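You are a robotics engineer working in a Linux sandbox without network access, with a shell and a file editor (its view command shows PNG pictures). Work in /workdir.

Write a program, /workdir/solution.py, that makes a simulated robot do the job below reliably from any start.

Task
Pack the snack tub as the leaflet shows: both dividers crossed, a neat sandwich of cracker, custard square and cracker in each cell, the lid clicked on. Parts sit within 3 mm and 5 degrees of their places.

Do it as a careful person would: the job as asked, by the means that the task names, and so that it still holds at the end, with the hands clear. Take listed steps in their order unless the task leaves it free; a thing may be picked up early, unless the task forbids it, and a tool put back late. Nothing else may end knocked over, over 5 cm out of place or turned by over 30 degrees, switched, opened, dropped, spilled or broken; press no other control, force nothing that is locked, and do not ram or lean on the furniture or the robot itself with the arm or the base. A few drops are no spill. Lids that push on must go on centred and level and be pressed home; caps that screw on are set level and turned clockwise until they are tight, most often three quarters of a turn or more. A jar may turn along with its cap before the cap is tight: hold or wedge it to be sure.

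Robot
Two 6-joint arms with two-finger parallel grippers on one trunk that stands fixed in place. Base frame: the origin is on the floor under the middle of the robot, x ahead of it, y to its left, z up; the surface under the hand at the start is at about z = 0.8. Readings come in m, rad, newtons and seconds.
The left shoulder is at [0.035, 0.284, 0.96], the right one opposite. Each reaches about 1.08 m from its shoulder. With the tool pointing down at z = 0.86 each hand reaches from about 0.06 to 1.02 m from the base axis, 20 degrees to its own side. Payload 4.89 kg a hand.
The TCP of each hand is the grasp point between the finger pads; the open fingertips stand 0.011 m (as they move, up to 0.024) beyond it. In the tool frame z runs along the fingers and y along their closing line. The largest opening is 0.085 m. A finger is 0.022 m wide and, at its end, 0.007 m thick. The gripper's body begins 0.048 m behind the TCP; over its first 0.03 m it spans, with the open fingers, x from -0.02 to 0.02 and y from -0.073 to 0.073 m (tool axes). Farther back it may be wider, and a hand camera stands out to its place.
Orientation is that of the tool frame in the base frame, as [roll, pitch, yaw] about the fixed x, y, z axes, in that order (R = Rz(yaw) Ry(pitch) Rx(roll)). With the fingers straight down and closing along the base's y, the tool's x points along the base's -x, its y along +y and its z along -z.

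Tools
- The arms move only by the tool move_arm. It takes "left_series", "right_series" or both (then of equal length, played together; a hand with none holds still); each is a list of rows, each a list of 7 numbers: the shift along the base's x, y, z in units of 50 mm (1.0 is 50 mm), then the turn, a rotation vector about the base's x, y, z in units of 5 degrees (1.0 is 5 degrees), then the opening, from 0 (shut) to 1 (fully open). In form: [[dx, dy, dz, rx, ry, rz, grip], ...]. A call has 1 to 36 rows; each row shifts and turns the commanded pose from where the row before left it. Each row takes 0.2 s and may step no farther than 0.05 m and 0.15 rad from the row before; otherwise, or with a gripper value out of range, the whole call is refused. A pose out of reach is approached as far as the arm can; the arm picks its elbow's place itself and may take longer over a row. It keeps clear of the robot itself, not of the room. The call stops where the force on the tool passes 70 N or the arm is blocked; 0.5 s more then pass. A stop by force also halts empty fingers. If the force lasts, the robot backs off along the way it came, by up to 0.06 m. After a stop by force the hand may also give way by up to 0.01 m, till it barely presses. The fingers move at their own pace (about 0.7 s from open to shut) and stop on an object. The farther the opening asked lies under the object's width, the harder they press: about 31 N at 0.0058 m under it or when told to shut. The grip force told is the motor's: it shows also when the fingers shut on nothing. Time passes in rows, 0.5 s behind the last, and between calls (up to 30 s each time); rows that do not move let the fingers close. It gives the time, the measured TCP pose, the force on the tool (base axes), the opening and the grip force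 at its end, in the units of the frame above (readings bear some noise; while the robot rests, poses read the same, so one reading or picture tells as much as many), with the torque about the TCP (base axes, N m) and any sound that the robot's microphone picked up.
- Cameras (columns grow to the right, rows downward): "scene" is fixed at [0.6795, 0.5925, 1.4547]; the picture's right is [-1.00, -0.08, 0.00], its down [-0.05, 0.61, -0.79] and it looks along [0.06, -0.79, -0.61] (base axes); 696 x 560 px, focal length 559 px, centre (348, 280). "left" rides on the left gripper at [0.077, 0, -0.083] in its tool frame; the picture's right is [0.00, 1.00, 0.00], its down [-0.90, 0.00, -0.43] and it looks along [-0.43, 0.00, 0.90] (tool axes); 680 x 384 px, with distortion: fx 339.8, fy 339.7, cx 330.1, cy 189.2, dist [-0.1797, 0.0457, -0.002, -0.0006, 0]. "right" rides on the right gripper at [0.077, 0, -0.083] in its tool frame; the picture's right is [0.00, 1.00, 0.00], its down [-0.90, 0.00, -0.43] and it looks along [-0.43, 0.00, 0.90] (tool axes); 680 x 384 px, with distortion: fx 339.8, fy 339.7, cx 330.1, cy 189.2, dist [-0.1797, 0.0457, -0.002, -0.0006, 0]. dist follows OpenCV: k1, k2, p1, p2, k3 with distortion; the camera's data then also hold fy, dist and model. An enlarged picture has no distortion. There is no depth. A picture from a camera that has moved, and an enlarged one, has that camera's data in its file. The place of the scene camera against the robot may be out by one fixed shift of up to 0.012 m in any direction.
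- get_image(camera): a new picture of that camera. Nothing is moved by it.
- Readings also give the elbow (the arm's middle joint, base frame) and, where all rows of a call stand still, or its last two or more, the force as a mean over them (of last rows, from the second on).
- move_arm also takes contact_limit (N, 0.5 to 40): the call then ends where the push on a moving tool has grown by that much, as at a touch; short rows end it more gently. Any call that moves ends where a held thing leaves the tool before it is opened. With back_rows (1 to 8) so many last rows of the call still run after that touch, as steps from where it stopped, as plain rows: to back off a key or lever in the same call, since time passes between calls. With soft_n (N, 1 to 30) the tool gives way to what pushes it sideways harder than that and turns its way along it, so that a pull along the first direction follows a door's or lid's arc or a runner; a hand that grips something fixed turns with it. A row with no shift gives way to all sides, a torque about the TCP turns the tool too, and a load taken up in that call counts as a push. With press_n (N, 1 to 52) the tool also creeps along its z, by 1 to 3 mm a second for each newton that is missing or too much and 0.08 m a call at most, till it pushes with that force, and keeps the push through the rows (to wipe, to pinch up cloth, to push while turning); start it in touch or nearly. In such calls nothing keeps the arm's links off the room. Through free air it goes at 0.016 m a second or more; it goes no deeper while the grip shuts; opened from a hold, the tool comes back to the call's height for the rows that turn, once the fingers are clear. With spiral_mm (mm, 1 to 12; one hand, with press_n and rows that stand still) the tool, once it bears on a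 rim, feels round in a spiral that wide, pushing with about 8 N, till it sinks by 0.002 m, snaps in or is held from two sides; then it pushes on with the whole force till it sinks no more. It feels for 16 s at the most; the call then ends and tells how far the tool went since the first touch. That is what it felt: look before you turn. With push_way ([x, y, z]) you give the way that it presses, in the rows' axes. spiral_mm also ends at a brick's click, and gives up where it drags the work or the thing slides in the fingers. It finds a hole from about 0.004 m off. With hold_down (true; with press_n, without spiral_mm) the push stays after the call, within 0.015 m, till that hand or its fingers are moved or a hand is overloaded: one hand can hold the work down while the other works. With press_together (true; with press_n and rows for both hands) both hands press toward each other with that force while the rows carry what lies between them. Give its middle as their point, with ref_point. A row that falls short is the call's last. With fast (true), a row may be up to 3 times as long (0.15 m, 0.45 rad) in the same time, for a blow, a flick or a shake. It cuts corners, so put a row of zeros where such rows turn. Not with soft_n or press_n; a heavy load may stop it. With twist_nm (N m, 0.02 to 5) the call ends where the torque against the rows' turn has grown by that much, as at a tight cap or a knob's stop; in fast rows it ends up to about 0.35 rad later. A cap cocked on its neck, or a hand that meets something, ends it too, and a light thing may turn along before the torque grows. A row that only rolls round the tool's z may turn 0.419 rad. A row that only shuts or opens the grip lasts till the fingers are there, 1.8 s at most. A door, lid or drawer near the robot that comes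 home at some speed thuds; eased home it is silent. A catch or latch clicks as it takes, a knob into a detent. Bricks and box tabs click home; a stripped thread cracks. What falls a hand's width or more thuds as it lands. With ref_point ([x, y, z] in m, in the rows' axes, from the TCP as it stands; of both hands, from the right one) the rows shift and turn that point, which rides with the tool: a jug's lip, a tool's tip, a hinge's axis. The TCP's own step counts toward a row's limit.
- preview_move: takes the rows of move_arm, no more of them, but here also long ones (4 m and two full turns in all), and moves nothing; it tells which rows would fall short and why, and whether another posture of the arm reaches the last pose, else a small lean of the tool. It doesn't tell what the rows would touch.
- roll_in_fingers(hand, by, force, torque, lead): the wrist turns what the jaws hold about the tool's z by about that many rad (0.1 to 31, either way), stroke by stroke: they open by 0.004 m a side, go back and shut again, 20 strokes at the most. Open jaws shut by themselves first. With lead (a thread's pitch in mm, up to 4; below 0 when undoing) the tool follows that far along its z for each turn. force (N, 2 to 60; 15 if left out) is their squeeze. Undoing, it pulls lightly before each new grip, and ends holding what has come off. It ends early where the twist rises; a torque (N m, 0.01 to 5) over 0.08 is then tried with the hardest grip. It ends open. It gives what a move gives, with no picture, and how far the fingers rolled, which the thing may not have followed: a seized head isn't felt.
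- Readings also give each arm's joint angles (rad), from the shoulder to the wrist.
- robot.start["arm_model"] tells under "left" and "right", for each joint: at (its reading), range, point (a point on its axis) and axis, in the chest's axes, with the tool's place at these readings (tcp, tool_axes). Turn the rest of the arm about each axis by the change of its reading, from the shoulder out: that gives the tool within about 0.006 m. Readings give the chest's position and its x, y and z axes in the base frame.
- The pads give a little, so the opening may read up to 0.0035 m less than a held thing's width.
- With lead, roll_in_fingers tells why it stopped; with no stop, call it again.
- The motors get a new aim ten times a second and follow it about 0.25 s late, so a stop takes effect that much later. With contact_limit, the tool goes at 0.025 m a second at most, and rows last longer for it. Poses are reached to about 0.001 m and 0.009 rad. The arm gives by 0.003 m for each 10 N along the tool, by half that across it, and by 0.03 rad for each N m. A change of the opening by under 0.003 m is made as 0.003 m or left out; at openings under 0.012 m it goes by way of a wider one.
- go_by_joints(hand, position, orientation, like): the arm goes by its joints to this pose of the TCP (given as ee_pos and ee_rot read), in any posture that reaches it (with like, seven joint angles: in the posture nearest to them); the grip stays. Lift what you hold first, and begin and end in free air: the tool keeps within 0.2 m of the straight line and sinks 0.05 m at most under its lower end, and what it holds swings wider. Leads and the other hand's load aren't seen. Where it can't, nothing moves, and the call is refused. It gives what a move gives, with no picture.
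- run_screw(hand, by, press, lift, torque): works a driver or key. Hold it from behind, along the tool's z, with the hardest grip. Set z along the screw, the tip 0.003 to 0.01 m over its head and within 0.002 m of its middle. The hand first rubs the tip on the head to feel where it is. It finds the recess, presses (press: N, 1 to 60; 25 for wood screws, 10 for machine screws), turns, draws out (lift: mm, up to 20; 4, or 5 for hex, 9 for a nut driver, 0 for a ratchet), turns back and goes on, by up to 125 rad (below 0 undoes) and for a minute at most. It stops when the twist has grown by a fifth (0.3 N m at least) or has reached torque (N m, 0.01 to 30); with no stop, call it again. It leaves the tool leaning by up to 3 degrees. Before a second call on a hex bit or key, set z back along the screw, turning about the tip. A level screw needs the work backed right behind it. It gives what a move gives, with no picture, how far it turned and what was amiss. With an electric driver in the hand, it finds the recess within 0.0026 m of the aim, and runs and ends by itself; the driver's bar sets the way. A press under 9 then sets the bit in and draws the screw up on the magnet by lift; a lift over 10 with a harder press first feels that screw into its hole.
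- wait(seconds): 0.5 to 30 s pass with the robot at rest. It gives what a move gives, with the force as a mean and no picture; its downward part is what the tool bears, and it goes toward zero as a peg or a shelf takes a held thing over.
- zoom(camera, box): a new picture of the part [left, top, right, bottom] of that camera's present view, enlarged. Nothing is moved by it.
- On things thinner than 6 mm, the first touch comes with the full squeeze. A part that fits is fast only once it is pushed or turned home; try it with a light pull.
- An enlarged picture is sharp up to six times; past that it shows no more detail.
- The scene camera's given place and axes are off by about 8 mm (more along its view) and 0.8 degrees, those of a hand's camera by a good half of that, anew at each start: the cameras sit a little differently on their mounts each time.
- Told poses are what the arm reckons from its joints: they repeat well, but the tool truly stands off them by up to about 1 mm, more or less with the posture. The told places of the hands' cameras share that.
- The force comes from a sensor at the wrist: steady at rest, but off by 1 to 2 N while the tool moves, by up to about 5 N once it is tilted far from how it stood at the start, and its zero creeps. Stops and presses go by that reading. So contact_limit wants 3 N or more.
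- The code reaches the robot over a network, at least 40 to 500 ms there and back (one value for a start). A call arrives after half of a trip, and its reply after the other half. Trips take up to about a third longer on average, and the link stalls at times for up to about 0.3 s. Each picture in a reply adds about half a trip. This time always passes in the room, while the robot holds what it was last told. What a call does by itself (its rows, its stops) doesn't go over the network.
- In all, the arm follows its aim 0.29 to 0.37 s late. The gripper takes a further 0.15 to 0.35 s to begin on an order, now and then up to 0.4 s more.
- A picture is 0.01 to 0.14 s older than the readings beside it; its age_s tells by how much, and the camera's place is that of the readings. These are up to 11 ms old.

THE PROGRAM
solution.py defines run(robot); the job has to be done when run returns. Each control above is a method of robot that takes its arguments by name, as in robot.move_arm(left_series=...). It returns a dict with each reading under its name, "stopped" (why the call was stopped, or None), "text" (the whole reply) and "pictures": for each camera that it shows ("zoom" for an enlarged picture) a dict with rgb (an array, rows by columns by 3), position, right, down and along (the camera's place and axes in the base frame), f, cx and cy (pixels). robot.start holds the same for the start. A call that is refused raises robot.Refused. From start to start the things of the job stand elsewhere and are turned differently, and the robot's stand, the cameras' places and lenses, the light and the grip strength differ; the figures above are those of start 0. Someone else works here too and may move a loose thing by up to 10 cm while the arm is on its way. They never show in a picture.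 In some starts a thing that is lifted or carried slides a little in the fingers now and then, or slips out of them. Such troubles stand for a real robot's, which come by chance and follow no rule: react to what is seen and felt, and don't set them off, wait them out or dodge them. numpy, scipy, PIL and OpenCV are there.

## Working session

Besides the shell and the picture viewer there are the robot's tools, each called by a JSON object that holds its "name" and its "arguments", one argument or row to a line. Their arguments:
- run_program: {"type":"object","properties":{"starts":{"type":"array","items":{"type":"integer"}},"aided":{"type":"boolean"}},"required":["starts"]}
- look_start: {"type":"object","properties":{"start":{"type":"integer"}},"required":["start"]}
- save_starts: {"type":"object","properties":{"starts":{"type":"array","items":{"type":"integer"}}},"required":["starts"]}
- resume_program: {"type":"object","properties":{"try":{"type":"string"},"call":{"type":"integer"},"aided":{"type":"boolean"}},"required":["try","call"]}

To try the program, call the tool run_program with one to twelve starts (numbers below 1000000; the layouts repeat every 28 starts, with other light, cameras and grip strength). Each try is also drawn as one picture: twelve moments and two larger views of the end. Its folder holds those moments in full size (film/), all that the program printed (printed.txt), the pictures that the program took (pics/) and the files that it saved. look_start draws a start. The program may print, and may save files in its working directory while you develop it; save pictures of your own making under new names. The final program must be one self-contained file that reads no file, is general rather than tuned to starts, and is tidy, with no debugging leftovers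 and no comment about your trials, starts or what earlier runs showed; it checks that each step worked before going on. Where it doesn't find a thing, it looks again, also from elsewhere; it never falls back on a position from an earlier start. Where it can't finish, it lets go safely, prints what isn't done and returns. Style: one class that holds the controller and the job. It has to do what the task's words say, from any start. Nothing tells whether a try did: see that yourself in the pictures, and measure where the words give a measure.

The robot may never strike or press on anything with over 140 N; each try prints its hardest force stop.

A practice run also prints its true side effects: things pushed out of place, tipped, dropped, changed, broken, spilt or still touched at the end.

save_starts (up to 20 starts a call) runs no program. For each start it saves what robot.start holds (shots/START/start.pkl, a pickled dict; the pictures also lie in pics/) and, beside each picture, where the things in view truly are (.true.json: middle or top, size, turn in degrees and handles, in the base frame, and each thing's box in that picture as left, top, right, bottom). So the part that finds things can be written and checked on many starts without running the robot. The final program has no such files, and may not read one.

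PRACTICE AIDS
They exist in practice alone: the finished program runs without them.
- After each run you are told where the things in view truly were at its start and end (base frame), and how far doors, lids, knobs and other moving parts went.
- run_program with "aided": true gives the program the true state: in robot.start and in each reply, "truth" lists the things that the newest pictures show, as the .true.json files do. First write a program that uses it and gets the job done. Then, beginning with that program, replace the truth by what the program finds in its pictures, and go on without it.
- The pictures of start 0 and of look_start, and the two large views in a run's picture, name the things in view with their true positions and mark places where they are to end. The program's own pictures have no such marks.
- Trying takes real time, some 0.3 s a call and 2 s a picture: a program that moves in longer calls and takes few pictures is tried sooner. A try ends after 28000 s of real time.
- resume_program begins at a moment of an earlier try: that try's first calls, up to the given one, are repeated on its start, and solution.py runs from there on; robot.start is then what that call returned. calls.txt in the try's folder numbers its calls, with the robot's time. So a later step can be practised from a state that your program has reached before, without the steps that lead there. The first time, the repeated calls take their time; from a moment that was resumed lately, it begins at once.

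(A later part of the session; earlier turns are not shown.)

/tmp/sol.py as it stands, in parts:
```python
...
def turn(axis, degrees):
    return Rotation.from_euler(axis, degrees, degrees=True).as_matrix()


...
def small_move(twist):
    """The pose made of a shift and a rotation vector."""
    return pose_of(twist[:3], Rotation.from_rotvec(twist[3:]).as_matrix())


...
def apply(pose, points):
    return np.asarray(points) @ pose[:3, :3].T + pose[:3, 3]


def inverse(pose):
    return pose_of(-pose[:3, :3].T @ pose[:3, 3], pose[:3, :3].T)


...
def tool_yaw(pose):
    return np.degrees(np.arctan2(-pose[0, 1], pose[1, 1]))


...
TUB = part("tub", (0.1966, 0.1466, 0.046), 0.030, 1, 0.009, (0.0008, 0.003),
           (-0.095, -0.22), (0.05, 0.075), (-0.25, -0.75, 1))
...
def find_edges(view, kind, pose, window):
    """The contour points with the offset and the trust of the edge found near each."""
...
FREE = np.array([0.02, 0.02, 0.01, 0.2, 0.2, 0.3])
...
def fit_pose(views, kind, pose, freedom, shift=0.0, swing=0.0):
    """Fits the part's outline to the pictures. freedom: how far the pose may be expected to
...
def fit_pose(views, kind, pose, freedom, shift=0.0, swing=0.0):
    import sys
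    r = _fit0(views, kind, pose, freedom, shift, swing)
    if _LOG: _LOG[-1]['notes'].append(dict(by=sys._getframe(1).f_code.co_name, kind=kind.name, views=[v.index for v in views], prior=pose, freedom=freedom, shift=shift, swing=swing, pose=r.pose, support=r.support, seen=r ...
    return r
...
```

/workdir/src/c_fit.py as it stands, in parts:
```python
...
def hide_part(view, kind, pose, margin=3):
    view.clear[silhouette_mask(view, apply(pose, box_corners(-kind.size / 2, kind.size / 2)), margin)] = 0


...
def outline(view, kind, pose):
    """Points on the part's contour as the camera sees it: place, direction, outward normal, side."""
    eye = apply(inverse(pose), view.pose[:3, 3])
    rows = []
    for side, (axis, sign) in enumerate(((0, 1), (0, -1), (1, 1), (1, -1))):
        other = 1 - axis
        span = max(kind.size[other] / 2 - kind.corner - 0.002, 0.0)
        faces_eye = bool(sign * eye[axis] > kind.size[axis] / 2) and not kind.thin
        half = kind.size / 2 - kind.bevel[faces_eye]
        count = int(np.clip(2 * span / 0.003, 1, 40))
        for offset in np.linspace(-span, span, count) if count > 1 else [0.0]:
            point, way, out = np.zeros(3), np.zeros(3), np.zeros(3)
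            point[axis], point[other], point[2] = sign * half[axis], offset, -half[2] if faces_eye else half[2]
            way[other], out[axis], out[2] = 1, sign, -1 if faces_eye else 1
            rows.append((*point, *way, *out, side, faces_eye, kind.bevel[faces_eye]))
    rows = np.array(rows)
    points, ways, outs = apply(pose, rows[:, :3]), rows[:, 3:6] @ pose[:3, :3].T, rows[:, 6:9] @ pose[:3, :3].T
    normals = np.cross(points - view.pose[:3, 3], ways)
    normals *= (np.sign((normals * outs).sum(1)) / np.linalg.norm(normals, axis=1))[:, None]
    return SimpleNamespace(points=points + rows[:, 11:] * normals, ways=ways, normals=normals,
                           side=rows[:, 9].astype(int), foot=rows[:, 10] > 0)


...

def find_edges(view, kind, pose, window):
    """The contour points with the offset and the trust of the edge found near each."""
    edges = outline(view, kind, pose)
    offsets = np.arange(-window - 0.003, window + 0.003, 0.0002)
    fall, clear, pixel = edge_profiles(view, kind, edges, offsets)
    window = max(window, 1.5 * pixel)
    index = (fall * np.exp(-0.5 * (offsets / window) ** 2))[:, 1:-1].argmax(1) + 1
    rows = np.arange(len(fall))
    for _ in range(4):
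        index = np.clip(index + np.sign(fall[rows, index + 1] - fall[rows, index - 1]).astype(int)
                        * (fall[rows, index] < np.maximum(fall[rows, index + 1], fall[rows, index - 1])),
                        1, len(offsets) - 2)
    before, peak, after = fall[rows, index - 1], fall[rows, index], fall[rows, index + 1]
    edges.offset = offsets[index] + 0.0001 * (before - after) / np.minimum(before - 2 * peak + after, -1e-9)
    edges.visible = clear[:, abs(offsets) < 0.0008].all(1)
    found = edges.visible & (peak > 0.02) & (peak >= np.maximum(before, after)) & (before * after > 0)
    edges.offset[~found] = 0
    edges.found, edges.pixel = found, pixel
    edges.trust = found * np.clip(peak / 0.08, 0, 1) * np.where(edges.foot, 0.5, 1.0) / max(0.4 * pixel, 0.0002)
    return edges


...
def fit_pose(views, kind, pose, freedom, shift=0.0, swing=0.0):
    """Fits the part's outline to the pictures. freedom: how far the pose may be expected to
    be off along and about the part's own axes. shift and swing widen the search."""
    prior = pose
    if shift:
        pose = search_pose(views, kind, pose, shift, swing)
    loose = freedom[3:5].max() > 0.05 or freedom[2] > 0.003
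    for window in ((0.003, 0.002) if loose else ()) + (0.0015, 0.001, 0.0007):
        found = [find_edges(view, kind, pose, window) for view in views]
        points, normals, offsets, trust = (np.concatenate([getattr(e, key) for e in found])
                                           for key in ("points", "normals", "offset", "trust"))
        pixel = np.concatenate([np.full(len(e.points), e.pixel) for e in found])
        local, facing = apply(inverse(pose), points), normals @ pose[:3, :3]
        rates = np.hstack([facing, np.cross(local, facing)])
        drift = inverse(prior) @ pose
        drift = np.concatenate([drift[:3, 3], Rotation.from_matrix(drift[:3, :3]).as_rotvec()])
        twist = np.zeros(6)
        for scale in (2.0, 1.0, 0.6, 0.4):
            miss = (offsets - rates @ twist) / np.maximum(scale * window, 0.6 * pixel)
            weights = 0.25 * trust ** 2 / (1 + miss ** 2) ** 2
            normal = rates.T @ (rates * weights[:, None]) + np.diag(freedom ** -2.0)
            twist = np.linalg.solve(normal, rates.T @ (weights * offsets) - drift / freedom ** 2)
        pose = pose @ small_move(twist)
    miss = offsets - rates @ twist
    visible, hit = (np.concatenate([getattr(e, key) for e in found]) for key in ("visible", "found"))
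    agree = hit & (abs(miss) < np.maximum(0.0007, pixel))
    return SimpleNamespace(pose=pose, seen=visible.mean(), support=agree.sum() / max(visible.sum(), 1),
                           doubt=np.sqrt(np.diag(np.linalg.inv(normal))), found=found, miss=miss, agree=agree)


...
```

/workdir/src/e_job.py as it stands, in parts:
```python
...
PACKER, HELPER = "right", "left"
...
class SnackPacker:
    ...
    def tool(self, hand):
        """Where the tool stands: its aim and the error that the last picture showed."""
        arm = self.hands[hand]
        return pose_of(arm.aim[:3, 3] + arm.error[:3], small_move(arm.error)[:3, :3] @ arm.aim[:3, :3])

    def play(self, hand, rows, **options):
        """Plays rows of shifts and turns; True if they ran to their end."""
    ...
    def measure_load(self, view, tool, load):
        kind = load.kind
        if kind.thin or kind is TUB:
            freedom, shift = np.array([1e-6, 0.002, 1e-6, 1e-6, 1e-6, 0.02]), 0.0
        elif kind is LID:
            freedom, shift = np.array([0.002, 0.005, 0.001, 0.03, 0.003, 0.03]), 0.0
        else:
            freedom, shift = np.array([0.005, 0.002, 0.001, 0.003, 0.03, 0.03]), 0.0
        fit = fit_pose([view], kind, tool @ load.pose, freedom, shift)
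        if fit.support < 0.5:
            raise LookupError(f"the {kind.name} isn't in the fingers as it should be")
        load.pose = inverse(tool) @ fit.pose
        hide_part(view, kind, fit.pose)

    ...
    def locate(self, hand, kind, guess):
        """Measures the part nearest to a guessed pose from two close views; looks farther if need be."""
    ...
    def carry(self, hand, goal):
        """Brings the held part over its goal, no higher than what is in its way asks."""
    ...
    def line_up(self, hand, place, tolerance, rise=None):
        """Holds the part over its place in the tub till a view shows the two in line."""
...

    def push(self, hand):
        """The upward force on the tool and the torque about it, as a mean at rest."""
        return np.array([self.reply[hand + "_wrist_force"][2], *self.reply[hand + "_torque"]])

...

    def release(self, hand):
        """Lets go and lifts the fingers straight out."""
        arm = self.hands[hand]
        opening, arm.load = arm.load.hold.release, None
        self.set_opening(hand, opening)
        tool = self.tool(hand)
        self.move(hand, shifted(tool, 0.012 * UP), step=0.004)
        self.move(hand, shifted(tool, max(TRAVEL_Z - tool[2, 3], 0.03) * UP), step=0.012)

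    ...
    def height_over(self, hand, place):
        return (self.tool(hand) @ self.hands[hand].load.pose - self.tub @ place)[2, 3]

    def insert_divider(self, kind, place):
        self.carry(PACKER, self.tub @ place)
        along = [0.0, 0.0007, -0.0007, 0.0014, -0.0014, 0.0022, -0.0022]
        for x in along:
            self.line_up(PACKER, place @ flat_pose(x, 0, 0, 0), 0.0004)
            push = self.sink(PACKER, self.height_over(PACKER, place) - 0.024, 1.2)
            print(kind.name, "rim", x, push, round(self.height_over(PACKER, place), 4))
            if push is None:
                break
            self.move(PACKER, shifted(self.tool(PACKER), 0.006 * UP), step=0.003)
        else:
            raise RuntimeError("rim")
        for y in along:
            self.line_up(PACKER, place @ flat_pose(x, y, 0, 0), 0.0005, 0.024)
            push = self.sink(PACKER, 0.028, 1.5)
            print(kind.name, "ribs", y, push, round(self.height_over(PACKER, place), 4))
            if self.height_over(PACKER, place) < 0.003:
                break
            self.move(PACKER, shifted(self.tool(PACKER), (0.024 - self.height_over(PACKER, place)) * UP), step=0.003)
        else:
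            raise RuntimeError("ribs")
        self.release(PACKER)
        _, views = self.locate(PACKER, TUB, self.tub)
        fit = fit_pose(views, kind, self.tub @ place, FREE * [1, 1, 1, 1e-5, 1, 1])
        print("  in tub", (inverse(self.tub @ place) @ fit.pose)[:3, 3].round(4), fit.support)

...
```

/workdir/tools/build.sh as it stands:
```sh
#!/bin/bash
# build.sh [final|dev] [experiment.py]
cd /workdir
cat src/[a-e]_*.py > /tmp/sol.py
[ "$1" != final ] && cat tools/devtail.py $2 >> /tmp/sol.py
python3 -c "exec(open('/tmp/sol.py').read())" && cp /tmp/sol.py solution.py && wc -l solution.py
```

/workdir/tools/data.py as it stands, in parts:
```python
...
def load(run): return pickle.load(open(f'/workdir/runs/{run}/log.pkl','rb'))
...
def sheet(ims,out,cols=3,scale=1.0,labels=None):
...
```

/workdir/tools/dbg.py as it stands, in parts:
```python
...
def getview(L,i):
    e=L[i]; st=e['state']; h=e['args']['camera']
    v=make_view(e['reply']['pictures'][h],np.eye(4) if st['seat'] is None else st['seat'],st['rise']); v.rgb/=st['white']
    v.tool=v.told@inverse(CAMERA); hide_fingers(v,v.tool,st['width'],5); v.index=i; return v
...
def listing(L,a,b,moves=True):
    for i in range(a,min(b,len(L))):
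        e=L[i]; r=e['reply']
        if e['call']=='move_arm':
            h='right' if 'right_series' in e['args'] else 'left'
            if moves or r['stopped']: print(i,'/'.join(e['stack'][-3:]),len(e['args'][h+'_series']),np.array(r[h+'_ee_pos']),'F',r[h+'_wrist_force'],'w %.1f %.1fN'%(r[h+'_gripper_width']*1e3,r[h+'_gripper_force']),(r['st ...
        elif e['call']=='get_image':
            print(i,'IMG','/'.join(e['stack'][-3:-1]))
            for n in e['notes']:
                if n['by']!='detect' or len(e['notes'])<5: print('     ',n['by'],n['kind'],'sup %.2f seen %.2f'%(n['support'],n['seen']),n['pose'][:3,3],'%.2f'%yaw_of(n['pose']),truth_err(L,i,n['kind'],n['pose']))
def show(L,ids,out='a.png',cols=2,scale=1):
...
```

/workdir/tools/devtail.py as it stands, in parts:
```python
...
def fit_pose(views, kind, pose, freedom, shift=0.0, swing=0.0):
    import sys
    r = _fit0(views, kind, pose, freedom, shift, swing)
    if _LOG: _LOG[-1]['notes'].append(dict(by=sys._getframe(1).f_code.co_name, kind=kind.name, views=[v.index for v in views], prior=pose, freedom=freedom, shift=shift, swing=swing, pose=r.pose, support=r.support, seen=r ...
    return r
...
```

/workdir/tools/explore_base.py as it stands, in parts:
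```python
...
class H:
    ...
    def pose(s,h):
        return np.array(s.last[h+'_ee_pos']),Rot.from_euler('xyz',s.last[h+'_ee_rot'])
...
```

```bash
cd /workdir && python3 - <<'E'
import sys; sys.path.insert(0,'/workdir/tools')
from data import *
L=load('011_start1'); print([k for k in L[212]['reply'] if 'left' not in k])
import numpy as np
for i in range(176,200): print(L[i]['reply'].get('right_mean force'), L[i]['reply']['right_torque'], end=' | ')
print(L[174]['reply'].get('right_mean force'))
E
python3 - <<'E'
import re
p='/workdir/src/e_job.py'
s=open(p).read()
a=s.index("    def push(self, hand):"); b=s.index("    def release(self, hand):")
s=s[:a]+'''    def push(self, hand, *rows):
        """Plays the rows, rests, and gives the mean upward force on the tool."""
        if not self.play(hand, [*rows] + [np.zeros(6)] * 4):
            raise LookupError("the arm was stopped: " + str(self.reply["stopped"]))
        return self.reply[hand + "_mean force"][2]

    def sink(self, hand, depth, force, step=0.0007):
        """Feels its way down step by step; True if it met the force within that depth."""
        pushes = [self.push(hand)]
        count = max(int(np.ceil(depth / step)), 1)
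        for _ in range(count):
            pushes.append(self.push(hand, np.array([0, 0, -depth / count, 0, 0, 0])))
            if pushes[-1] - np.median(pushes[-8:-1]) > force:
                return True
        return False

    def rub(self, hand, reach):
        """Rubs a caught part to and fro, along and across; True if it slipped on."""
        before = self.push(hand)
        axes = turn("z", tool_yaw(self.tool(hand))).T[:2]
        count = int(np.ceil(reach / 0.0003))
        rows = [np.array([*(way * axis * reach / count), 0, 0, 0]) for axis in axes for way in (1, -1, -1, 1)
                for _ in range(count)]
        after = self.push(hand, *rows)
        print("   rub", reach, round(before - after, 2))
        return before - after > 0.8

'''+s[b:]
a=s.index("    def insert_divider(self"); b=s.index("        self.release(PACKER)\n        _, views = self.locate(PACKER, TUB, self.tub)\n        fit = fit_pose(views, kind, self.tub @ place, FREE * [1, 1, 1, 1e-5")
s=s[:a]+'''    def insert_divider(self, kind, place):
        self.carry(PACKER, self.tub @ place)
        self.line_up(PACKER, place, 0.0004)
        reach = 0.001
        while True:
            self.sink(PACKER, self.height_over(PACKER, place) + 0.004, 1.0)
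            print(kind.name, "caught at", round(self.height_over(PACKER, place), 4))
            if self.height_over(PACKER, place) < 0.003:
                break
            while not self.rub(PACKER, reach):
                reach += 0.0007
                if reach > 0.0035:
                    raise RuntimeError("stuck")
            reach = 0.001
'''+s[b:]
open(p,'w').write(s)
E
tools/build.sh dev
```

```text
['stopped', 'text', 'time_s', 'right_ee_pos', 'right_ee_rot', 'right_wrist_force', 'right_mean force', 'right_torque', 'right_gripper_width', 'right_gripper_force', 'right_joint angles', 'right_elbow', "right joints allow a turn about the tool's z of", 'chest position', 'chest axes', 'truth', 'pictures']
[-0.14, 0.4, 0.05] [-0.07, -0.05, 0.02] | [-0.28, 0.31, -0.06] [-0.04, -0.05, 0.02] | [-0.73, 0.17, 0.01] [-0.06, -0.12, 0.01] | [-0.66, 0.29, -0.43] [0.0, -0.1, 0.02] | [-0.5, 0.76, -0.43] [-0.12, -0.07, 0.02] | [-0.17, 0.44, -0.7] [-0.03, -0.04, 0.01] | [-0.37, 0.2, -0.16] [-0.02, -0.05, 0.0] | [-0.32, 0.19, -0.09] [-0.02, -0.04, 0.01] | [-0.26, 0.24, -0.04] [-0.06, -0.05, 0.01] | [-0.3, 0.86, 0.21] [-0.14, -0.05, 0.01] | [-0.26, 0.73, 0.46] [-0.08, -0.05, 0.01] | [-0.28, 0.52, 0.3] [-0.03, -0.05, 0.02] | [-0.54, 0.3, 0.21] [-0.02, -0.1, 0.02] | [-0.49, 0.08, 0.6] [-0.02, -0.08, 0.02] | [-0.73, 0.21, 0.51] [-0.03, -0.12, 0.01] | [-0.87, 0.3, 0.42] [-0.09, -0.13, 0.01] | [-0.4, 0.59, 0.4] [-0.07, -0.06, 0.01] | [0.01, 0.69, 0.45] [-0.08, 0.05, 0.01] | [-0.35, 0.65, 0.52] [-0.1, -0.09, 0.0] | [-0.52, 0.55, 0.7] [-0.07, -0.06, 0.02] | [-0.86, 0.67, 0.7] [-0.1, -0.1, 0.01] | [-0.81, 0.8, 0.41] [-0.1, -0.13, 0.01] | [-0.99, 0.62, 0.29] [-0.06, -0.13, 0.01] | [-1.07, 0.58, 0.27] [-0.09, -0.18, 0.01] | None
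1196 solution.py
```

{"name": "run_program", "arguments": {
  "starts": [1],
  "aided": true
}}

```text
start 1: the program ran to its end; ended at 171 s after 95 calls; force stops 0; side effects: cs long is still touched; picture: runs/012_start1/film.png
truly, at the start (base frame, m): snack tub middle [0.826, -0.005, 0.823], turned -91.0 degrees; long divider middle [0.862, -0.26, 0.823], turned -76.0 degrees; short divider middle [0.808, -0.273, 0.823], turned -76.0 degrees; plain cracker middle [0.601, 0.276, 0.817], turned -91.0 degrees; plain cracker middle [0.671, 0.273, 0.817], turned -91.0 degrees; custard square middle [0.665, -0.358, 0.805], turned -91.0 degrees; plain cracker middle [0.597, 0.186, 0.817], turned -93.0 degrees; plain cracker middle [0.667, 0.183, 0.817], turned -95.0 degrees; custard square middle [0.704, -0.236, 0.813], turned -90.0 degrees; plain cracker middle [0.594, 0.096, 0.817], turned -93.0 degrees; plain cracker middle [0.664, 0.093, 0.817], turned -95.0 degrees; custard square middle [0.573, -0.104, 0.813], turned -38.0 degrees; plain cracker middle [0.59, 0.006, 0.817], turned -90.0 degrees; plain cracker middle [0.66, 0.003, 0.817], turned -92.0 degrees; custard square middle [0.625, -0.218, 0.813], turned -79.0 degrees; snack tub lid middle [0.801, 0.238, 0.814], turned -94.0 degrees
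truly, at the end (base frame, m): snack tub middle [0.802, -0.02, 0.823], turned -93.0 degrees; long divider middle [0.809, -0.011, 0.922], turned 54.0 degrees; short divider middle [0.808, -0.273, 0.823], turned -76.0 degrees; plain cracker middle [0.601, 0.276, 0.817], turned -91.0 degrees; plain cracker middle [0.671, 0.273, 0.817], turned -91.0 degrees; custard square middle [0.665, -0.358, 0.805], turned -91.0 degrees; plain cracker middle [0.597, 0.186, 0.817], turned -93.0 degrees; plain cracker middle [0.667, 0.183, 0.817], turned -95.0 degrees; custard square middle [0.704, -0.236, 0.813], turned -90.0 degrees; plain cracker middle [0.594, 0.096, 0.817], turned -93.0 degrees; plain cracker middle [0.664, 0.093, 0.817], turned -95.0 degrees; custard square middle [0.573, -0.104, 0.813], turned -38.0 degrees; plain cracker middle [0.59, 0.006, 0.817], turned -90.0 degrees; plain cracker middle [0.66, 0.003, 0.817], turned -92.0 degrees; custard square middle [0.625, -0.218, 0.813], turned -79.0 degrees; snack tub lid middle [0.801, 0.238, 0.814], turned -94.0 degrees
  File "solution.py", line 761, in look_at
  File "solution.py", line 1185, in _look
  File "solution.py", line 740, in look
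  File "solution.py", line 753, in measure_load
LookupError: the long divider isn't in the fingers as it should be
```

```bash
cd /workdir && python3 tools/dbg.py 012_start1 list 72 100 | cut -c1-170; python3 tools/dbg.py 012_start1 show 89 91 93 95
```

```text
72 IMG look_at/_look
73 look_at/travel/move 10 [ 0.7881 -0.037   0.9469] F [-0.2, 0.0, 0.4] w 18.0 0.1N 
74 IMG look_at/_look
      detect tub sup 1.00 seen 0.78 [ 0.8015 -0.0194  0.823 ] 87.52 err [-0.5  0.6 -0. ] y1 t0/0
75 look_at/travel/move 13 [ 0.8398 -0.2544  0.9469] F [0.2, 0.4, 0.4] w 18.0 0.2N 
76 IMG look_at/_look
77 look_at/travel/move 10 [ 0.8434 -0.2723  0.9471] F [-0.1, 0.6, 0.1] w 18.0 0.0N 
78 IMG look_at/_look
      detect long divider sup 0.96 seen 0.96 [ 0.8614 -0.2598  0.823 ] 103.80 err [-0.6  0.2 -0. ] y-0 t0/0
      detect long divider sup 0.74 seen 0.99 [ 0.8012 -0.2483  0.823 ] 103.85 err [-60.8  11.7   0. ] y-0 t0/0
79 pick/travel/move 19 [ 0.8542 -0.2301  0.8831] F [-0.2, 0.0, 0.4] w 22.0 0.1N 
80 IMG pick/_look
      pick long divider sup 0.85 seen 0.87 [ 0.8611 -0.2578  0.823 ] -76.21 err [-0.9  2.2 -0. ] y-0 t0/0
      pick long divider sup 0.92 seen 0.93 [ 0.8615 -0.2598  0.823 ] -76.23 err [-0.5  0.2 -0. ] y-0 t0/0
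81 pick/travel/move 3 [ 0.8546 -0.2315  0.8682] F [0.3, -0.2, 0.4] w 22.0 0.0N 
82 IMG pick/_look
      pick long divider sup 0.92 seen 0.77 [ 0.861 -0.258  0.823] -76.26 err [-1.  2. -0.] y-0 t0/0
      pick long divider sup 0.91 seen 0.88 [ 0.861  -0.2579  0.823 ] -76.23 err [-1.   2.1 -0. ] y-0 t0/0
83 fetch/pick/move 2 [ 0.8539 -0.2287  0.8684] F [-0.5, -0.3, 0.4] w 22.0 0.1N 
84 fetch/pick/move 8 [ 0.8541 -0.2279  0.8484] F [0.5, 0.6, 0.3] w 22.0 0.1N 
85 fetch/pick/set_opening 1 [ 0.8541 -0.2279  0.8484] F [0.4, 0.6, 0.4] w 2.8 16.2N 
86 fetch/pick/move 4 [ 0.854  -0.228   0.8631] F [-0.3, 1.2, 0.0] w 2.8 15.9N 
87 IMG pick/_look
      measure_load long divider sup 1.00 seen 0.23 [ 0.8605 -0.2573  0.8376] -76.45 err [-1.5  2.7  0.6] y-0 t0/0
88 carry/travel/move 14 [0.8032 0.0106 0.8911] F [0.0, 0.3, -0.8] w 2.8 15.9N 
89 IMG line_up/_look
      measure_load long divider sup 1.00 seen 0.23 [ 0.8017 -0.0193  0.8658] -92.12 err [-0.3  2.7 -0.2] y-0 t0/0
      track_tub tub sup 0.71 seen 0.59 [ 0.801  -0.0201  0.823 ] 87.65 err [-1.  -0.1 -0. ] y1 t0/0
      track_tub tub sup 0.94 seen 0.71 [ 0.8015 -0.0194  0.823 ] 87.50 err [-0.5  0.6 -0. ] y0 t0/0
90 insert_divider/line_up/move 2 [0.8032 0.0106 0.8911] F [-0.1, 0.4, -0.1] w 2.8 16.0N 
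91 IMG line_up/_look
      measure_load long divider sup 1.00 seen 0.23 [ 0.8012 -0.0194  0.8655] -92.62 err [-0.8  2.6  0.5] y0 t0/0
      track_tub tub sup 0.72 seen 0.58 [ 0.8006 -0.0201  0.823 ] 87.61 err [-1.4 -0.1 -0. ] y1 t0/0
92 look_at/travel/move 16 [ 0.7792 -0.0203  0.9483] F [0.3, 0.5, -0.6] w 2.8 15.8N 
93 IMG look_at/_look
      measure_load long divider sup 0.68 seen 0.23 [ 0.8091 -0.0181  0.9231] 3.34 err [-2.9 -0.1  0.1] y0 t0/0
94 look_at/travel/move 10 [ 0.7889 -0.0372  0.948 ] F [-0.2, 0.0, -0.3] w 2.8 16.2N 
95 IMG look_at/_look
      measure_load long divider sup 0.42 seen 0.23 [ 0.808  -0.0141  0.923 ] 54.46 err [-1.  -3.1  1. ] y0 t0/0
```

View /workdir/view/a.png

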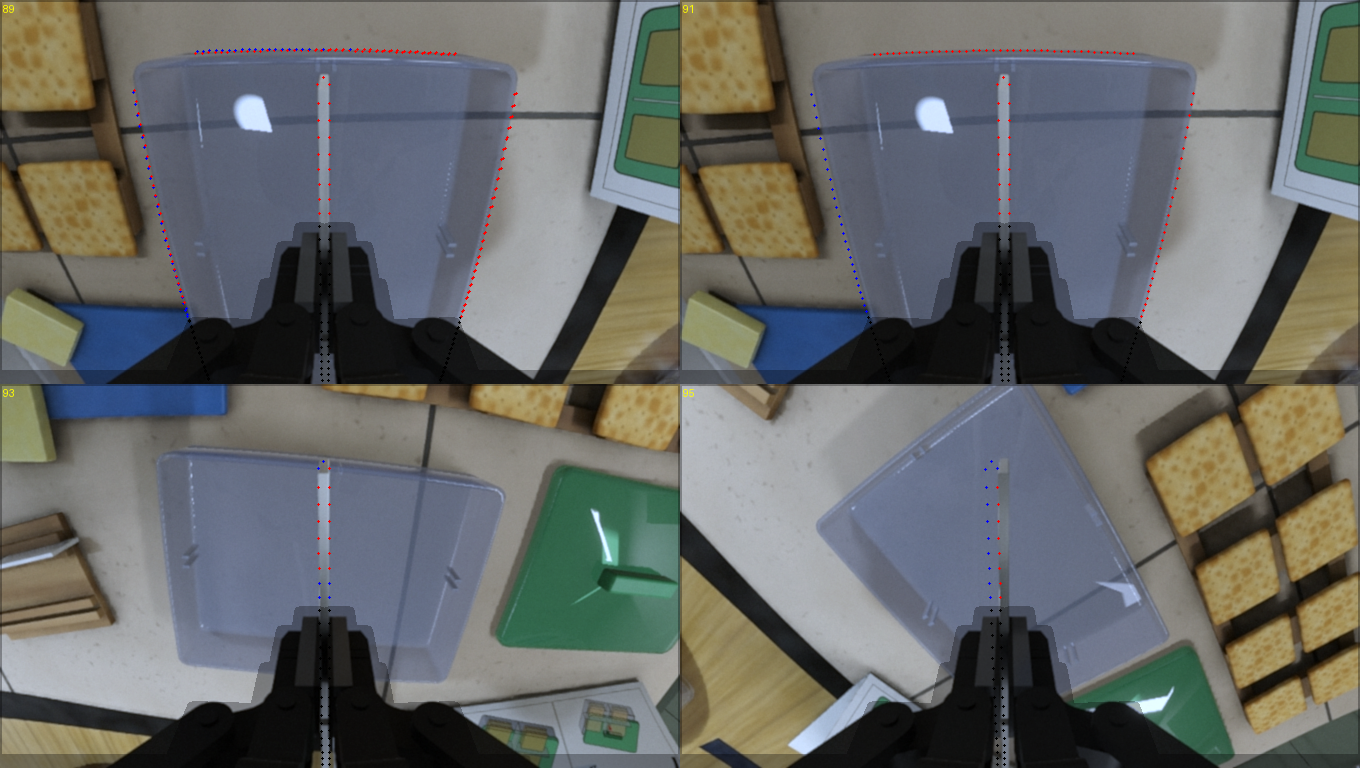

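```bash
cd /workdir && cat > tools/t_end.py <<'E'
from dbg import *
import cv2
ims=[];lab=[]
for run in ['008_start0','009_start0','010_start0','011_start1','012_start1']:
    L=load(run); last=None
    for i,e in enumerate(L):
        if e['call']=='get_image' and e.get('state',{}).get('load') and 'divider' in e['state']['load'][0]:
            key=(e['state']['load'][0],e['stack'][-3])
            if key==last: continue
            last=key
            v=getview(L,i); ims.append(cv2.resize(v.rgb[45:175,295:355],None,fx=2,fy=2,interpolation=cv2.INTER_CUBIC)); lab.append(f'{run[:3]} {i} {key[0][:2]}')
sheet(ims,'a.png',9,1,lab)
# tub residuals per side
for run in ['010_start0','011_start1','012_start1']:
    L=load(run)
    for i,e in enumerate(L):
        if e['call']=='get_image' and any(n['by']=='track_tub' for n in e['notes']):
            v=getview(L,i); p=e['state']['known']['tub'][0]
            ed=find_edges(v,TUB,p,0.002)
            print(run,i,[ '%.2f(%d)'%(np.median(ed.offset[(ed.side==s)&ed.found])*1e3,((ed.side==s)&ed.found).sum()) if ((ed.side==s)&ed.found).any() else '-' for s in range(4)], 'px %.2f'%(ed.pixel*1e3), apply(inverse(p),v.pose[:3,3]).round(3))
E
cd tools && python3 t_end.py
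```

```text
010_start0 70 ['-0.07(40)', '-', '0.11(26)', '-0.01(29)'] px 0.51 [ 0.111 -0.004  0.158]
010_start0 72 ['-0.05(40)', '-', '-0.03(26)', '0.02(29)'] px 0.51 [ 0.11  -0.004  0.157]
010_start0 74 ['0.22(40)', '-', '-0.10(26)', '0.18(28)'] px 0.51 [ 0.112 -0.004  0.157]
010_start0 76 ['-0.19(40)', '-', '0.22(26)', '-0.19(29)'] px 0.51 [ 0.11  -0.003  0.157]
010_start0 150 ['0.84(40)', '-0.54(40)', '-0.09(40)', '-'] px 0.52 [0.003 0.1   0.157]
010_start0 152 ['0.64(40)', '-0.42(40)', '-0.40(40)', '-'] px 0.52 [0.003 0.101 0.157]
010_start0 154 ['0.48(40)', '-0.30(40)', '0.02(40)', '-'] px 0.52 [0.003 0.101 0.157]
011_start1 89 ['-0.81(40)', '-', '-0.43(25)', '-0.56(27)'] px 0.48 [ 0.106 -0.002  0.148]
011_start1 91 ['-0.61(40)', '-', '-0.58(25)', '-0.62(27)'] px 0.48 [ 0.106 -0.001  0.147]
011_start1 93 ['-0.68(40)', '-', '-0.49(25)', '-0.56(27)'] px 0.48 [ 0.106 -0.001  0.147]
011_start1 173 ['-0.43(40)', '-0.57(40)', '0.01(40)', '-'] px 0.49 [0.001 0.096 0.148]
011_start1 175 ['-0.48(40)', '-0.87(40)', '0.32(40)', '-'] px 0.49 [0.001 0.096 0.147]
012_start1 89 ['-0.74(40)', '-', '-0.48(26)', '-0.53(27)'] px 0.48 [ 0.106 -0.001  0.148]
012_start1 91 ['-0.77(40)', '-', '-0.45(25)', '-0.84(27)'] px 0.48 [ 0.106 -0.001  0.147]
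```

View /workdir/view/a.png

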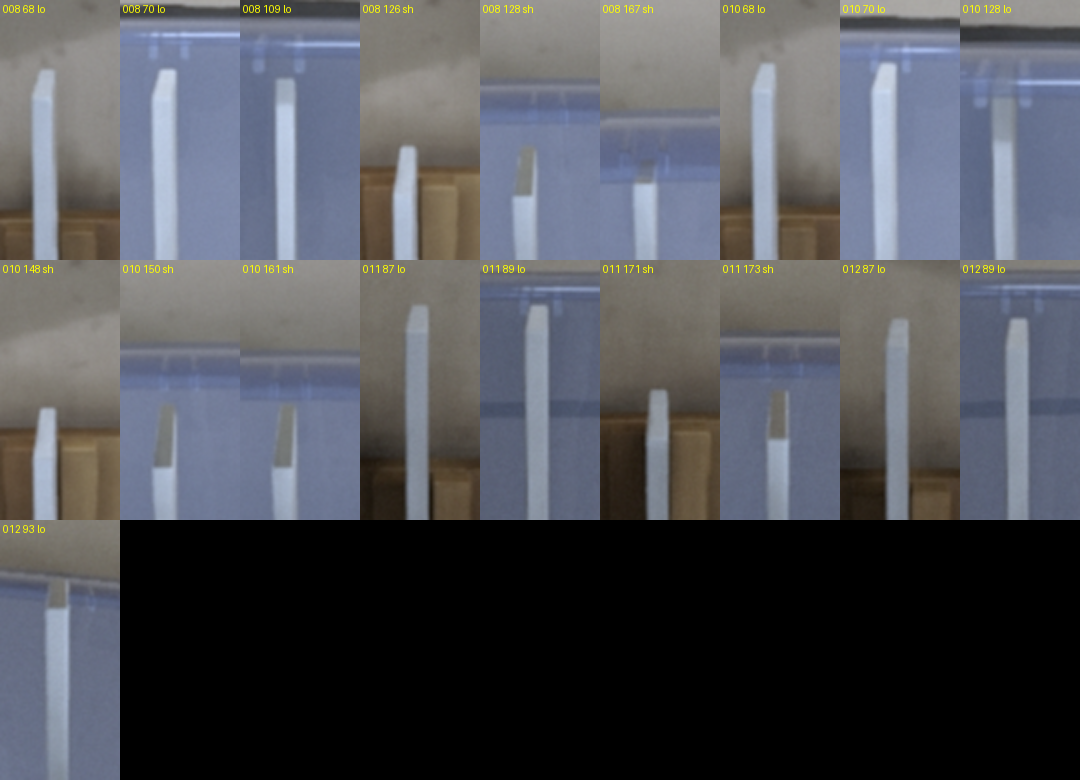

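```bash
cd /workdir && python3 - <<'E'
p='/workdir/src/c_fit.py'
s=open(p).read()
s=s.replace('''        faces_eye = bool(sign * eye[axis] > kind.size[axis] / 2) and not kind.thin
        half''','''        faces_eye = bool(sign * eye[axis] > kind.size[axis] / 2)
        if kind.thin and faces_eye and axis == 0:
            continue
        faces_eye &= not kind.thin
        half''')
s=s.replace('''def find_edges(view, kind, pose, window):
    """The contour points with the offset and the trust of the edge found near each."""
    edges = outline(view, kind, pose)
''','''def find_edges(view, kind, pose, window, growth=0.0):
    """The contour points with the offset and the trust of the edge found near each."""
    edges = outline(view, kind, pose)
    edges.points += growth * edges.normals
''')
s=s.replace('''    be off along and about the part's own axes. shift and swing widen the search."""
    prior = pose
''','''    be off along and about the part's own axes. shift and swing widen the search. The outline
    may also grow or shrink a little, since light and blur shift all its edges alike."""
    prior, growth, freedom = pose, 0.0, np.append(freedom, 0.0003)
''')
s=s.replace("find_edges(view, kind, pose, window) for view in views]","find_edges(view, kind, pose, window, growth) for view in views]")
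s=s.replace("rates = np.hstack([facing, np.cross(local, facing)])","rates = np.column_stack([facing, np.cross(local, facing), np.ones(len(local))])")
s=s.replace("Rotation.from_matrix(drift[:3, :3]).as_rotvec()])\n        twist = np.zeros(6)","Rotation.from_matrix(drift[:3, :3]).as_rotvec(), [growth]])\n        twist = np.zeros(7)")
s=s.replace("        pose = pose @ small_move(twist)\n    miss","        pose, growth = pose @ small_move(twist[:6]), growth + twist[6]\n    miss")
s=s.replace("found=found, miss=miss, agree=agree)","growth=growth)")
open(p,'w').write(s)
p='/workdir/src/e_job.py'
s=open(p).read()
s=s.replace('''        if fit.support < 0.5:
            raise LookupError(f"the {kind.name} isn't in the fingers as it should be")
        load.pose = inverse(tool) @ fit.pose
        hide_part(view, kind, fit.pose)''','''        if fit.support > (0.8 if kind.thin else 0.5):
            load.pose = inverse(tool) @ fit.pose
        elif not kind.thin:
            raise LookupError(f"the {kind.name} isn't in the fingers as it should be")
        hide_part(view, kind, tool @ load.pose)''')
open(p,'w').write(s)
p='/workdir/tools/devtail.py'
s=open(p).read()
s=s.replace("doubt=r.doubt))","doubt=r.doubt, growth=r.growth))")
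open(p,'w').write(s)
p='/workdir/tools/dbg.py'
s=open(p).read()
s=s.replace("'sup %.2f seen %.2f'%(n['support'],n['seen'])","'sup %.2f seen %.2f g%.1f'%(n['support'],n['seen'],n.get('growth',0)*1e3)")
open(p,'w').write(s)
E
cat tools/t_det.py; tools/build.sh dev
```

```text
import sys; sys.path.insert(0,'tools')
from t_fit import *
for s in STARTS:
    L=load(f'007_start{s}'); V=prep(G,L,seats,s,'survey'); out=[]
    t0=time.time()
    for name,kind in NAME.items():
        if kind.thin and name=='long divider':
            for v in V: hide_part(v,TUB,tub,5)
        T=[tpose(t) for t in L[0]['things'] if t['name']==name]
        F=detect(V,kind,(0.5,-0.75),(1.08,0.42))
        if kind is TUB: tub=F[0][1]
        good=[];false=[]
        for q,p in F:
            d=[gap(p,t) for t in T]; i=np.argmin(d)
            if d[i]<0.012: good.append((q,d[i]*1e3,abs(p[2,3]-T[i][2,3])*1e3,abs(wrap(yaw_of(p)-yaw_of(T[i]),kind.period))))
            else: false.append((round(q,2),*p[:2,3].round(2).tolist()))
        good=np.array(good).reshape(-1,4)
        out.append('%s %d q%.2f %.0fmm z%.0f %.0fd %s'%((kind.name[:5],len(good),good[:,0].min(),*good[:,1:].max(0),false[:1] or '') if len(good) else (kind.name,0,0,0,0,0,false)))
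    print(s,' | '.join(out),'%.0fs'%(time.time()-t0))
1202 solution.py
```

{"name": "run_program", "arguments": {
  "starts": [1],
  "aided": true
}}

```text
start 1: the program ran to its end; ended at 572 s after 332 calls; force stops 0; side effects: none; picture: runs/013_start1/film.png
truly, at the start (base frame, m): snack tub middle [0.826, -0.005, 0.823], turned -91.0 degrees; long divider middle [0.862, -0.26, 0.823], turned -76.0 degrees; short divider middle [0.808, -0.273, 0.823], turned -76.0 degrees; plain cracker middle [0.601, 0.276, 0.817], turned -91.0 degrees; plain cracker middle [0.671, 0.273, 0.817], turned -91.0 degrees; custard square middle [0.665, -0.358, 0.805], turned -91.0 degrees; plain cracker middle [0.597, 0.186, 0.817], turned -93.0 degrees; plain cracker middle [0.667, 0.183, 0.817], turned -95.0 degrees; custard square middle [0.704, -0.236, 0.813], turned -90.0 degrees; plain cracker middle [0.594, 0.096, 0.817], turned -93.0 degrees; plain cracker middle [0.664, 0.093, 0.817], turned -95.0 degrees; custard square middle [0.573, -0.104, 0.813], turned -38.0 degrees; plain cracker middle [0.59, 0.006, 0.817], turned -90.0 degrees; plain cracker middle [0.66, 0.003, 0.817], turned -92.0 degrees; custard square middle [0.625, -0.218, 0.813], turned -79.0 degrees; snack tub lid middle [0.801, 0.238, 0.814], turned -94.0 degrees
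truly, at the end (base frame, m): snack tub middle [0.802, -0.02, 0.823], turned -91.0 degrees; long divider middle [0.803, -0.02, 0.819], turned -91.0 degrees; short divider middle [0.803, -0.02, 0.819], turned -1.0 degrees; plain cracker middle [0.601, 0.276, 0.817], turned -91.0 degrees; plain cracker middle [0.671, 0.273, 0.817], turned -91.0 degrees; custard square middle [0.665, -0.358, 0.805], turned -91.0 degrees; plain cracker middle [0.597, 0.186, 0.817], turned -93.0 degrees; plain cracker middle [0.667, 0.183, 0.817], turned -95.0 degrees; custard square middle [0.704, -0.236, 0.813], turned -90.0 degrees; plain cracker middle [0.594, 0.096, 0.817], turned -93.0 degrees; plain cracker middle [0.664, 0.093, 0.817], turned -95.0 degrees; custard square middle [0.573, -0.104, 0.813], turned -38.0 degrees; plain cracker middle [0.836, -0.07, 0.807], turned -92.0 degrees; plain cracker middle [0.764, -0.068, 0.807], turned -2.0 degrees; custard square middle [0.625, -0.218, 0.813], turned -79.0 degrees; snack tub lid middle [0.801, 0.238, 0.814], turned -94.0 degrees
long divider caught at 0.0009
  in tub [ 0.0007 -0.0007 -0.0005] 1.0
short divider caught at 0.0415
   rub 0.001 1.8
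short divider caught at 0.0002
  in tub [-0.0004 -0.0003 -0.0001] 1.0
cracker [-0.0485 -0.036 ] off [1.8 0.4 0.1] -0.1 0.71 tub moved [0.2 0. ]
  File "solution.py", line 1158, in run
  File "solution.py", line 1152, in run
  File "solution.py", line 1128, in lay_food
  File "solution.py", line 868, in locate
LookupError: no tub is where one was seen
```

```bash
cd /workdir && python3 tools/dbg.py 013_start1 list 272 340 | cut -c1-170
```

```text
272 IMG pick/_look
      pick cracker sup 1.00 seen 1.00 g-0.0 [0.5901 0.0064 0.8166] 1.24 err [ 0.1  0.4 -0.4] y1 t3/0
      pick cracker sup 0.99 seen 0.85 g-0.1 [0.59   0.0064 0.8167] 0.96 err [ 0.   0.4 -0.3] y1 t2/0
273 pick/travel/move 5 [0.5897 0.0062 0.843 ] F [-0.6, -0.9, 0.5] w 68.8 0.1N 
274 IMG pick/_look
      pick cracker sup 0.90 seen 1.00 g-0.2 [0.5904 0.0065 0.8167] 1.24 err [ 0.4  0.5 -0.3] y1 t2/0
      pick cracker sup 0.96 seen 0.89 g-0.2 [0.59   0.0065 0.8166] 0.99 err [-0.   0.5 -0.4] y1 t1/0
275 fetch/pick/move 2 [0.5896 0.0063 0.8432] F [-0.2, -0.4, 0.7] w 68.8 0.0N 
276 fetch/pick/move 4 [0.5894 0.0058 0.8346] F [-0.3, -0.2, 1.0] w 68.8 0.0N 
277 fetch/pick/set_opening 1 [0.5894 0.0058 0.8348] F [-0.7, -0.7, 3.4] w 60.5 9.8N 
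278 fetch/pick/move 4 [0.5889 0.0057 0.8486] F [-0.5, 0.6, 0.3] w 60.5 9.0N 
279 IMG pick/_look
      measure_load cracker sup 0.92 seen 0.60 g-0.3 [0.59   0.0059 0.8302] 1.80 err [ 0.  -0.1 -0.8] y2 t1/1
280 carry/travel/move 15 [ 0.8353 -0.0675  0.8719] F [-0.5, 0.1, 0.9] w 60.5 9.1N 
281 IMG line_up/_look
      measure_load cracker sup 0.97 seen 0.62 g-0.3 [ 0.8373 -0.0678  0.8526] -1.34 err [ 0.3  0.2 -1.4] y2 t0/2
      track_tub tub sup 1.00 seen 0.33 g-0.3 [ 0.8019 -0.0189  0.823 ] 88.76 err [-1.1  0.1 -0. ] y-0 t0/0
      track_tub tub sup 1.00 seen 0.63 g-0.2 [ 0.8017 -0.0189  0.823 ] 88.69 err [-1.3  0.1 -0. ] y-0 t0/0
282 lay_food/line_up/move 2 [ 0.8348 -0.0687  0.8729] F [-0.8, 0.4, 0.8] w 60.5 9.9N 
283 IMG line_up/_look
      measure_load cracker sup 0.97 seen 0.62 g-0.2 [ 0.8369 -0.0687  0.853 ] -1.47 err [ 0.9  0.3 -2. ] y2 t0/2
      track_tub tub sup 1.00 seen 0.33 g-0.3 [ 0.8018 -0.0189  0.823 ] 88.75 err [-1.2  0.1 -0. ] y-0 t0/0
      track_tub tub sup 1.00 seen 0.63 g-0.2 [ 0.8017 -0.0189  0.823 ] 88.70 err [-1.3  0.1 -0. ] y-0 t0/0
284 run/lay_food/move 11 [ 0.8352 -0.068   0.8341] F [-0.5, 0.3, 1.2] w 60.5 9.3N 
285 IMG lay_food/_look
      measure_load cracker sup 0.57 seen 0.62 g-0.0 [ 0.8368 -0.0682  0.8142] -1.23 err [ 0.8 -0.2 -1.8] y2 t0/2
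286 run/lay_food/move 5 [ 0.8352 -0.0679  0.827 ] F [-0.2, 0.5, 0.5] w 60.5 9.3N 
287 lay_food/release/set_opening 1 [ 0.8351 -0.0679  0.8271] F [-0.2, 0.4, 1.0] w 63.5 0.0N 
288 lay_food/release/move 5 [ 0.8349 -0.068   0.8389] F [-0.6, -0.4, 0.6] w 63.5 0.1N 
289 lay_food/release/move 5 [ 0.8348 -0.0683  0.8851] F [-0.6, 0.5, 1.2] w 63.5 0.1N 
290 look_at/travel/move 6 [ 0.7801 -0.0202  0.9475] F [-0.3, 0.5, 0.7] w 63.5 0.0N 
291 IMG look_at/_look
292 look_at/travel/move 10 [ 0.7884 -0.0364  0.9477] F [-0.1, -0.2, 0.9] w 63.5 0.2N 
293 IMG look_at/_look
      detect tub sup 1.00 seen 0.81 g-0.3 [ 0.8017 -0.0187  0.823 ] 88.71 err [-1.3  0.3 -0. ] y-0 t0/0
      lay_food cracker sup 0.71 seen 0.93 g-0.4 [ 0.8348 -0.0684  0.8065] 178.62 err [-1.2  0.6 -0.5] y1 t2/0
294 look_at/travel/move 9 [0.6568 0.0031 0.9041] F [-0.3, 0.2, 0.4] w 63.5 0.1N 
295 IMG look_at/_look
296 look_at/travel/move 10 [0.6595 0.0006 0.9042] F [-0.2, 0.2, 0.5] w 63.5 0.1N 
297 IMG look_at/_look
      detect cracker sup 1.00 seen 0.68 g-0.5 [0.663  0.0933 0.8168] -3.88 err [-1.   0.3 -0.2] y1 t2/0
      detect cracker sup 1.00 seen 0.80 g-0.3 [0.5932 0.0961 0.8168] -2.79 err [-0.8  0.1 -0.2] y0 t1/0
      detect cracker sup 0.95 seen 1.00 g-0.2 [0.6597 0.0035 0.8165] -0.81 err [-0.3  0.5 -0.5] y1 t2/0
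298 pick/travel/move 25 [0.66   0.0028 0.8671] F [-0.7, -0.4, -0.1] w 69.8 0.1N 
299 IMG pick/_look
      pick cracker sup 0.78 seen 1.00 g-0.4 [0.6598 0.0031 0.8165] -91.69 err [-0.2  0.1 -0.5] y0 t2/0
      pick cracker sup 0.96 seen 1.00 g-0.3 [0.6596 0.0036 0.8164] -91.23 err [-0.4  0.6 -0.6] y1 t1/0
300 pick/travel/move 5 [0.6606 0.0032 0.8417] F [-0.4, 0.6, 0.7] w 69.8 0.0N 
301 IMG pick/_look
      pick cracker sup 0.88 seen 1.00 g-0.5 [0.6597 0.0036 0.8164] -91.68 err [-0.3  0.6 -0.6] y0 t1/0
      pick cracker sup 0.96 seen 1.00 g-0.4 [0.6597 0.0037 0.8162] -91.41 err [-0.3  0.7 -0.8] y1 t1/0
302 fetch/pick/move 2 [0.6604 0.0031 0.8417] F [-0.9, 0.3, 1.0] w 69.8 0.1N 
303 fetch/pick/move 4 [0.6603 0.0032 0.8335] F [-0.7, 0.5, 0.5] w 69.8 0.1N 
304 fetch/pick/set_opening 1 [0.6603 0.0031 0.8336] F [-0.7, 0.4, 0.8] w 60.1 8.9N 
305 fetch/pick/move 4 [0.6604 0.0032 0.8477] F [-0.3, 0.5, 0.0] w 60.1 9.1N 
306 IMG pick/_look
      measure_load cracker sup 1.00 seen 0.60 g-0.3 [0.6601 0.0033 0.8296] -90.77 err [ 0.1  0.3 -1.4] y1 t1/0
307 carry/travel/move 17 [ 0.7664 -0.0669  0.8718] F [-0.5, 0.6, 0.7] w 60.1 8.7N 
308 IMG line_up/_look
      measure_load cracker sup 0.78 seen 0.60 g-0.2 [ 0.766  -0.0664  0.8534] -1.35 err [-0.   0.6 -1.6] y1 t1/0
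      track_tub tub sup 1.00 seen 0.50 g-0.1 [ 0.8017 -0.0186  0.823 ] 88.70 err [-1.3  0.4 -0. ] y-0 t0/0
      track_tub tub sup 1.00 seen 0.70 g-0.2 [ 0.8017 -0.0187  0.823 ] 88.73 err [-1.3  0.3 -0. ] y-0 t0/0
309 lay_food/line_up/move 2 [ 0.7649 -0.0671  0.872 ] F [-0.2, 0.5, 0.4] w 60.1 8.7N 
310 IMG line_up/_look
      measure_load cracker sup 0.75 seen 0.60 g-0.1 [ 0.765  -0.0669  0.853 ] -1.41 err [ 1.   0.1 -2. ] y1 t0/1
      track_tub tub sup 1.00 seen 0.49 g-0.1 [ 0.8019 -0.0188  0.823 ] 88.74 err [-1.1  0.2 -0. ] y-0 t0/0
      track_tub tub sup 1.00 seen 0.70 g-0.3 [ 0.8017 -0.0187  0.823 ] 88.72 err [-1.3  0.3 -0. ] y-0 t0/0
311 run/lay_food/move 11 [ 0.7646 -0.0667  0.8327] F [-0.5, 0.5, 0.3] w 60.1 9.0N 
312 IMG lay_food/_look
      measure_load cracker sup 1.00 seen 0.60 g-0.0 [ 0.7646 -0.0664  0.8136] -1.33 err [ 0.6  0.6 -2.4] y1 t1/1
313 run/lay_food/move 5 [ 0.7645 -0.0667  0.8258] F [0.0, 0.5, 1.1] w 60.1 8.5N 
314 lay_food/release/set_opening 1 [ 0.7645 -0.0667  0.8258] F [0.0, 0.3, 1.2] w 63.5 0.1N 
315 lay_food/release/move 5 [ 0.7651 -0.0668  0.8383] F [-0.3, 0.7, 0.0] w 63.5 0.1N 
316 lay_food/release/move 5 [ 0.7647 -0.067   0.8854] F [-0.3, -0.3, -0.3] w 63.5 0.2N 
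317 look_at/travel/move 5 [ 0.7803 -0.0207  0.948 ] F [0.2, 0.2, -0.1] w 63.5 0.1N 
318 IMG look_at/_look
319 look_at/travel/move 10 [ 0.7887 -0.0362  0.947 ] F [-0.2, 0.4, 0.6] w 63.5 0.1N 
320 IMG look_at/_look
321 look_at/travel/move 10 [ 0.7806 -0.0206  0.9469] F [-0.1, -0.1, 0.5] w 63.5 0.1N 
322 IMG look_at/_look
323 look_at/travel/move 10 [ 0.7894 -0.0355  0.9475] F [-0.6, 0.3, -0.4] w 63.5 0.1N 
324 IMG look_at/_look
325 look_at/travel/move 10 [ 0.737  -0.0228  1.0378] F [-0.5, 0.3, 1.0] w 63.5 0.0N 
326 IMG look_at/_look
327 look_at/travel/move 10 [ 0.7631 -0.0712  1.0377] F [-0.5, 0.2, 0.5] w 63.5 0.0N 
328 IMG look_at/_look
      detect tub sup 0.92 seen 0.89 g-0.1 [ 0.8014 -0.0202  0.823 ] 88.87 err [-0.6 -0.2 -0. ] y-0 t0/0
329 look_at/travel/move 10 [ 0.7796 -0.022   0.9474] F [0.1, -0.1, 0.8] w 63.5 0.0N 
330 IMG look_at/_look
331 look_at/travel/move 10 [ 0.7887 -0.0373  0.9478] F [-0.9, 0.8, 0.5] w 63.5 0.1N 
332 IMG look_at/_look
```

```bash
cd /workdir && python3 tools/dbg.py 013_start1 show 283 285 293 312 318 320
```

```text
(no output)
```

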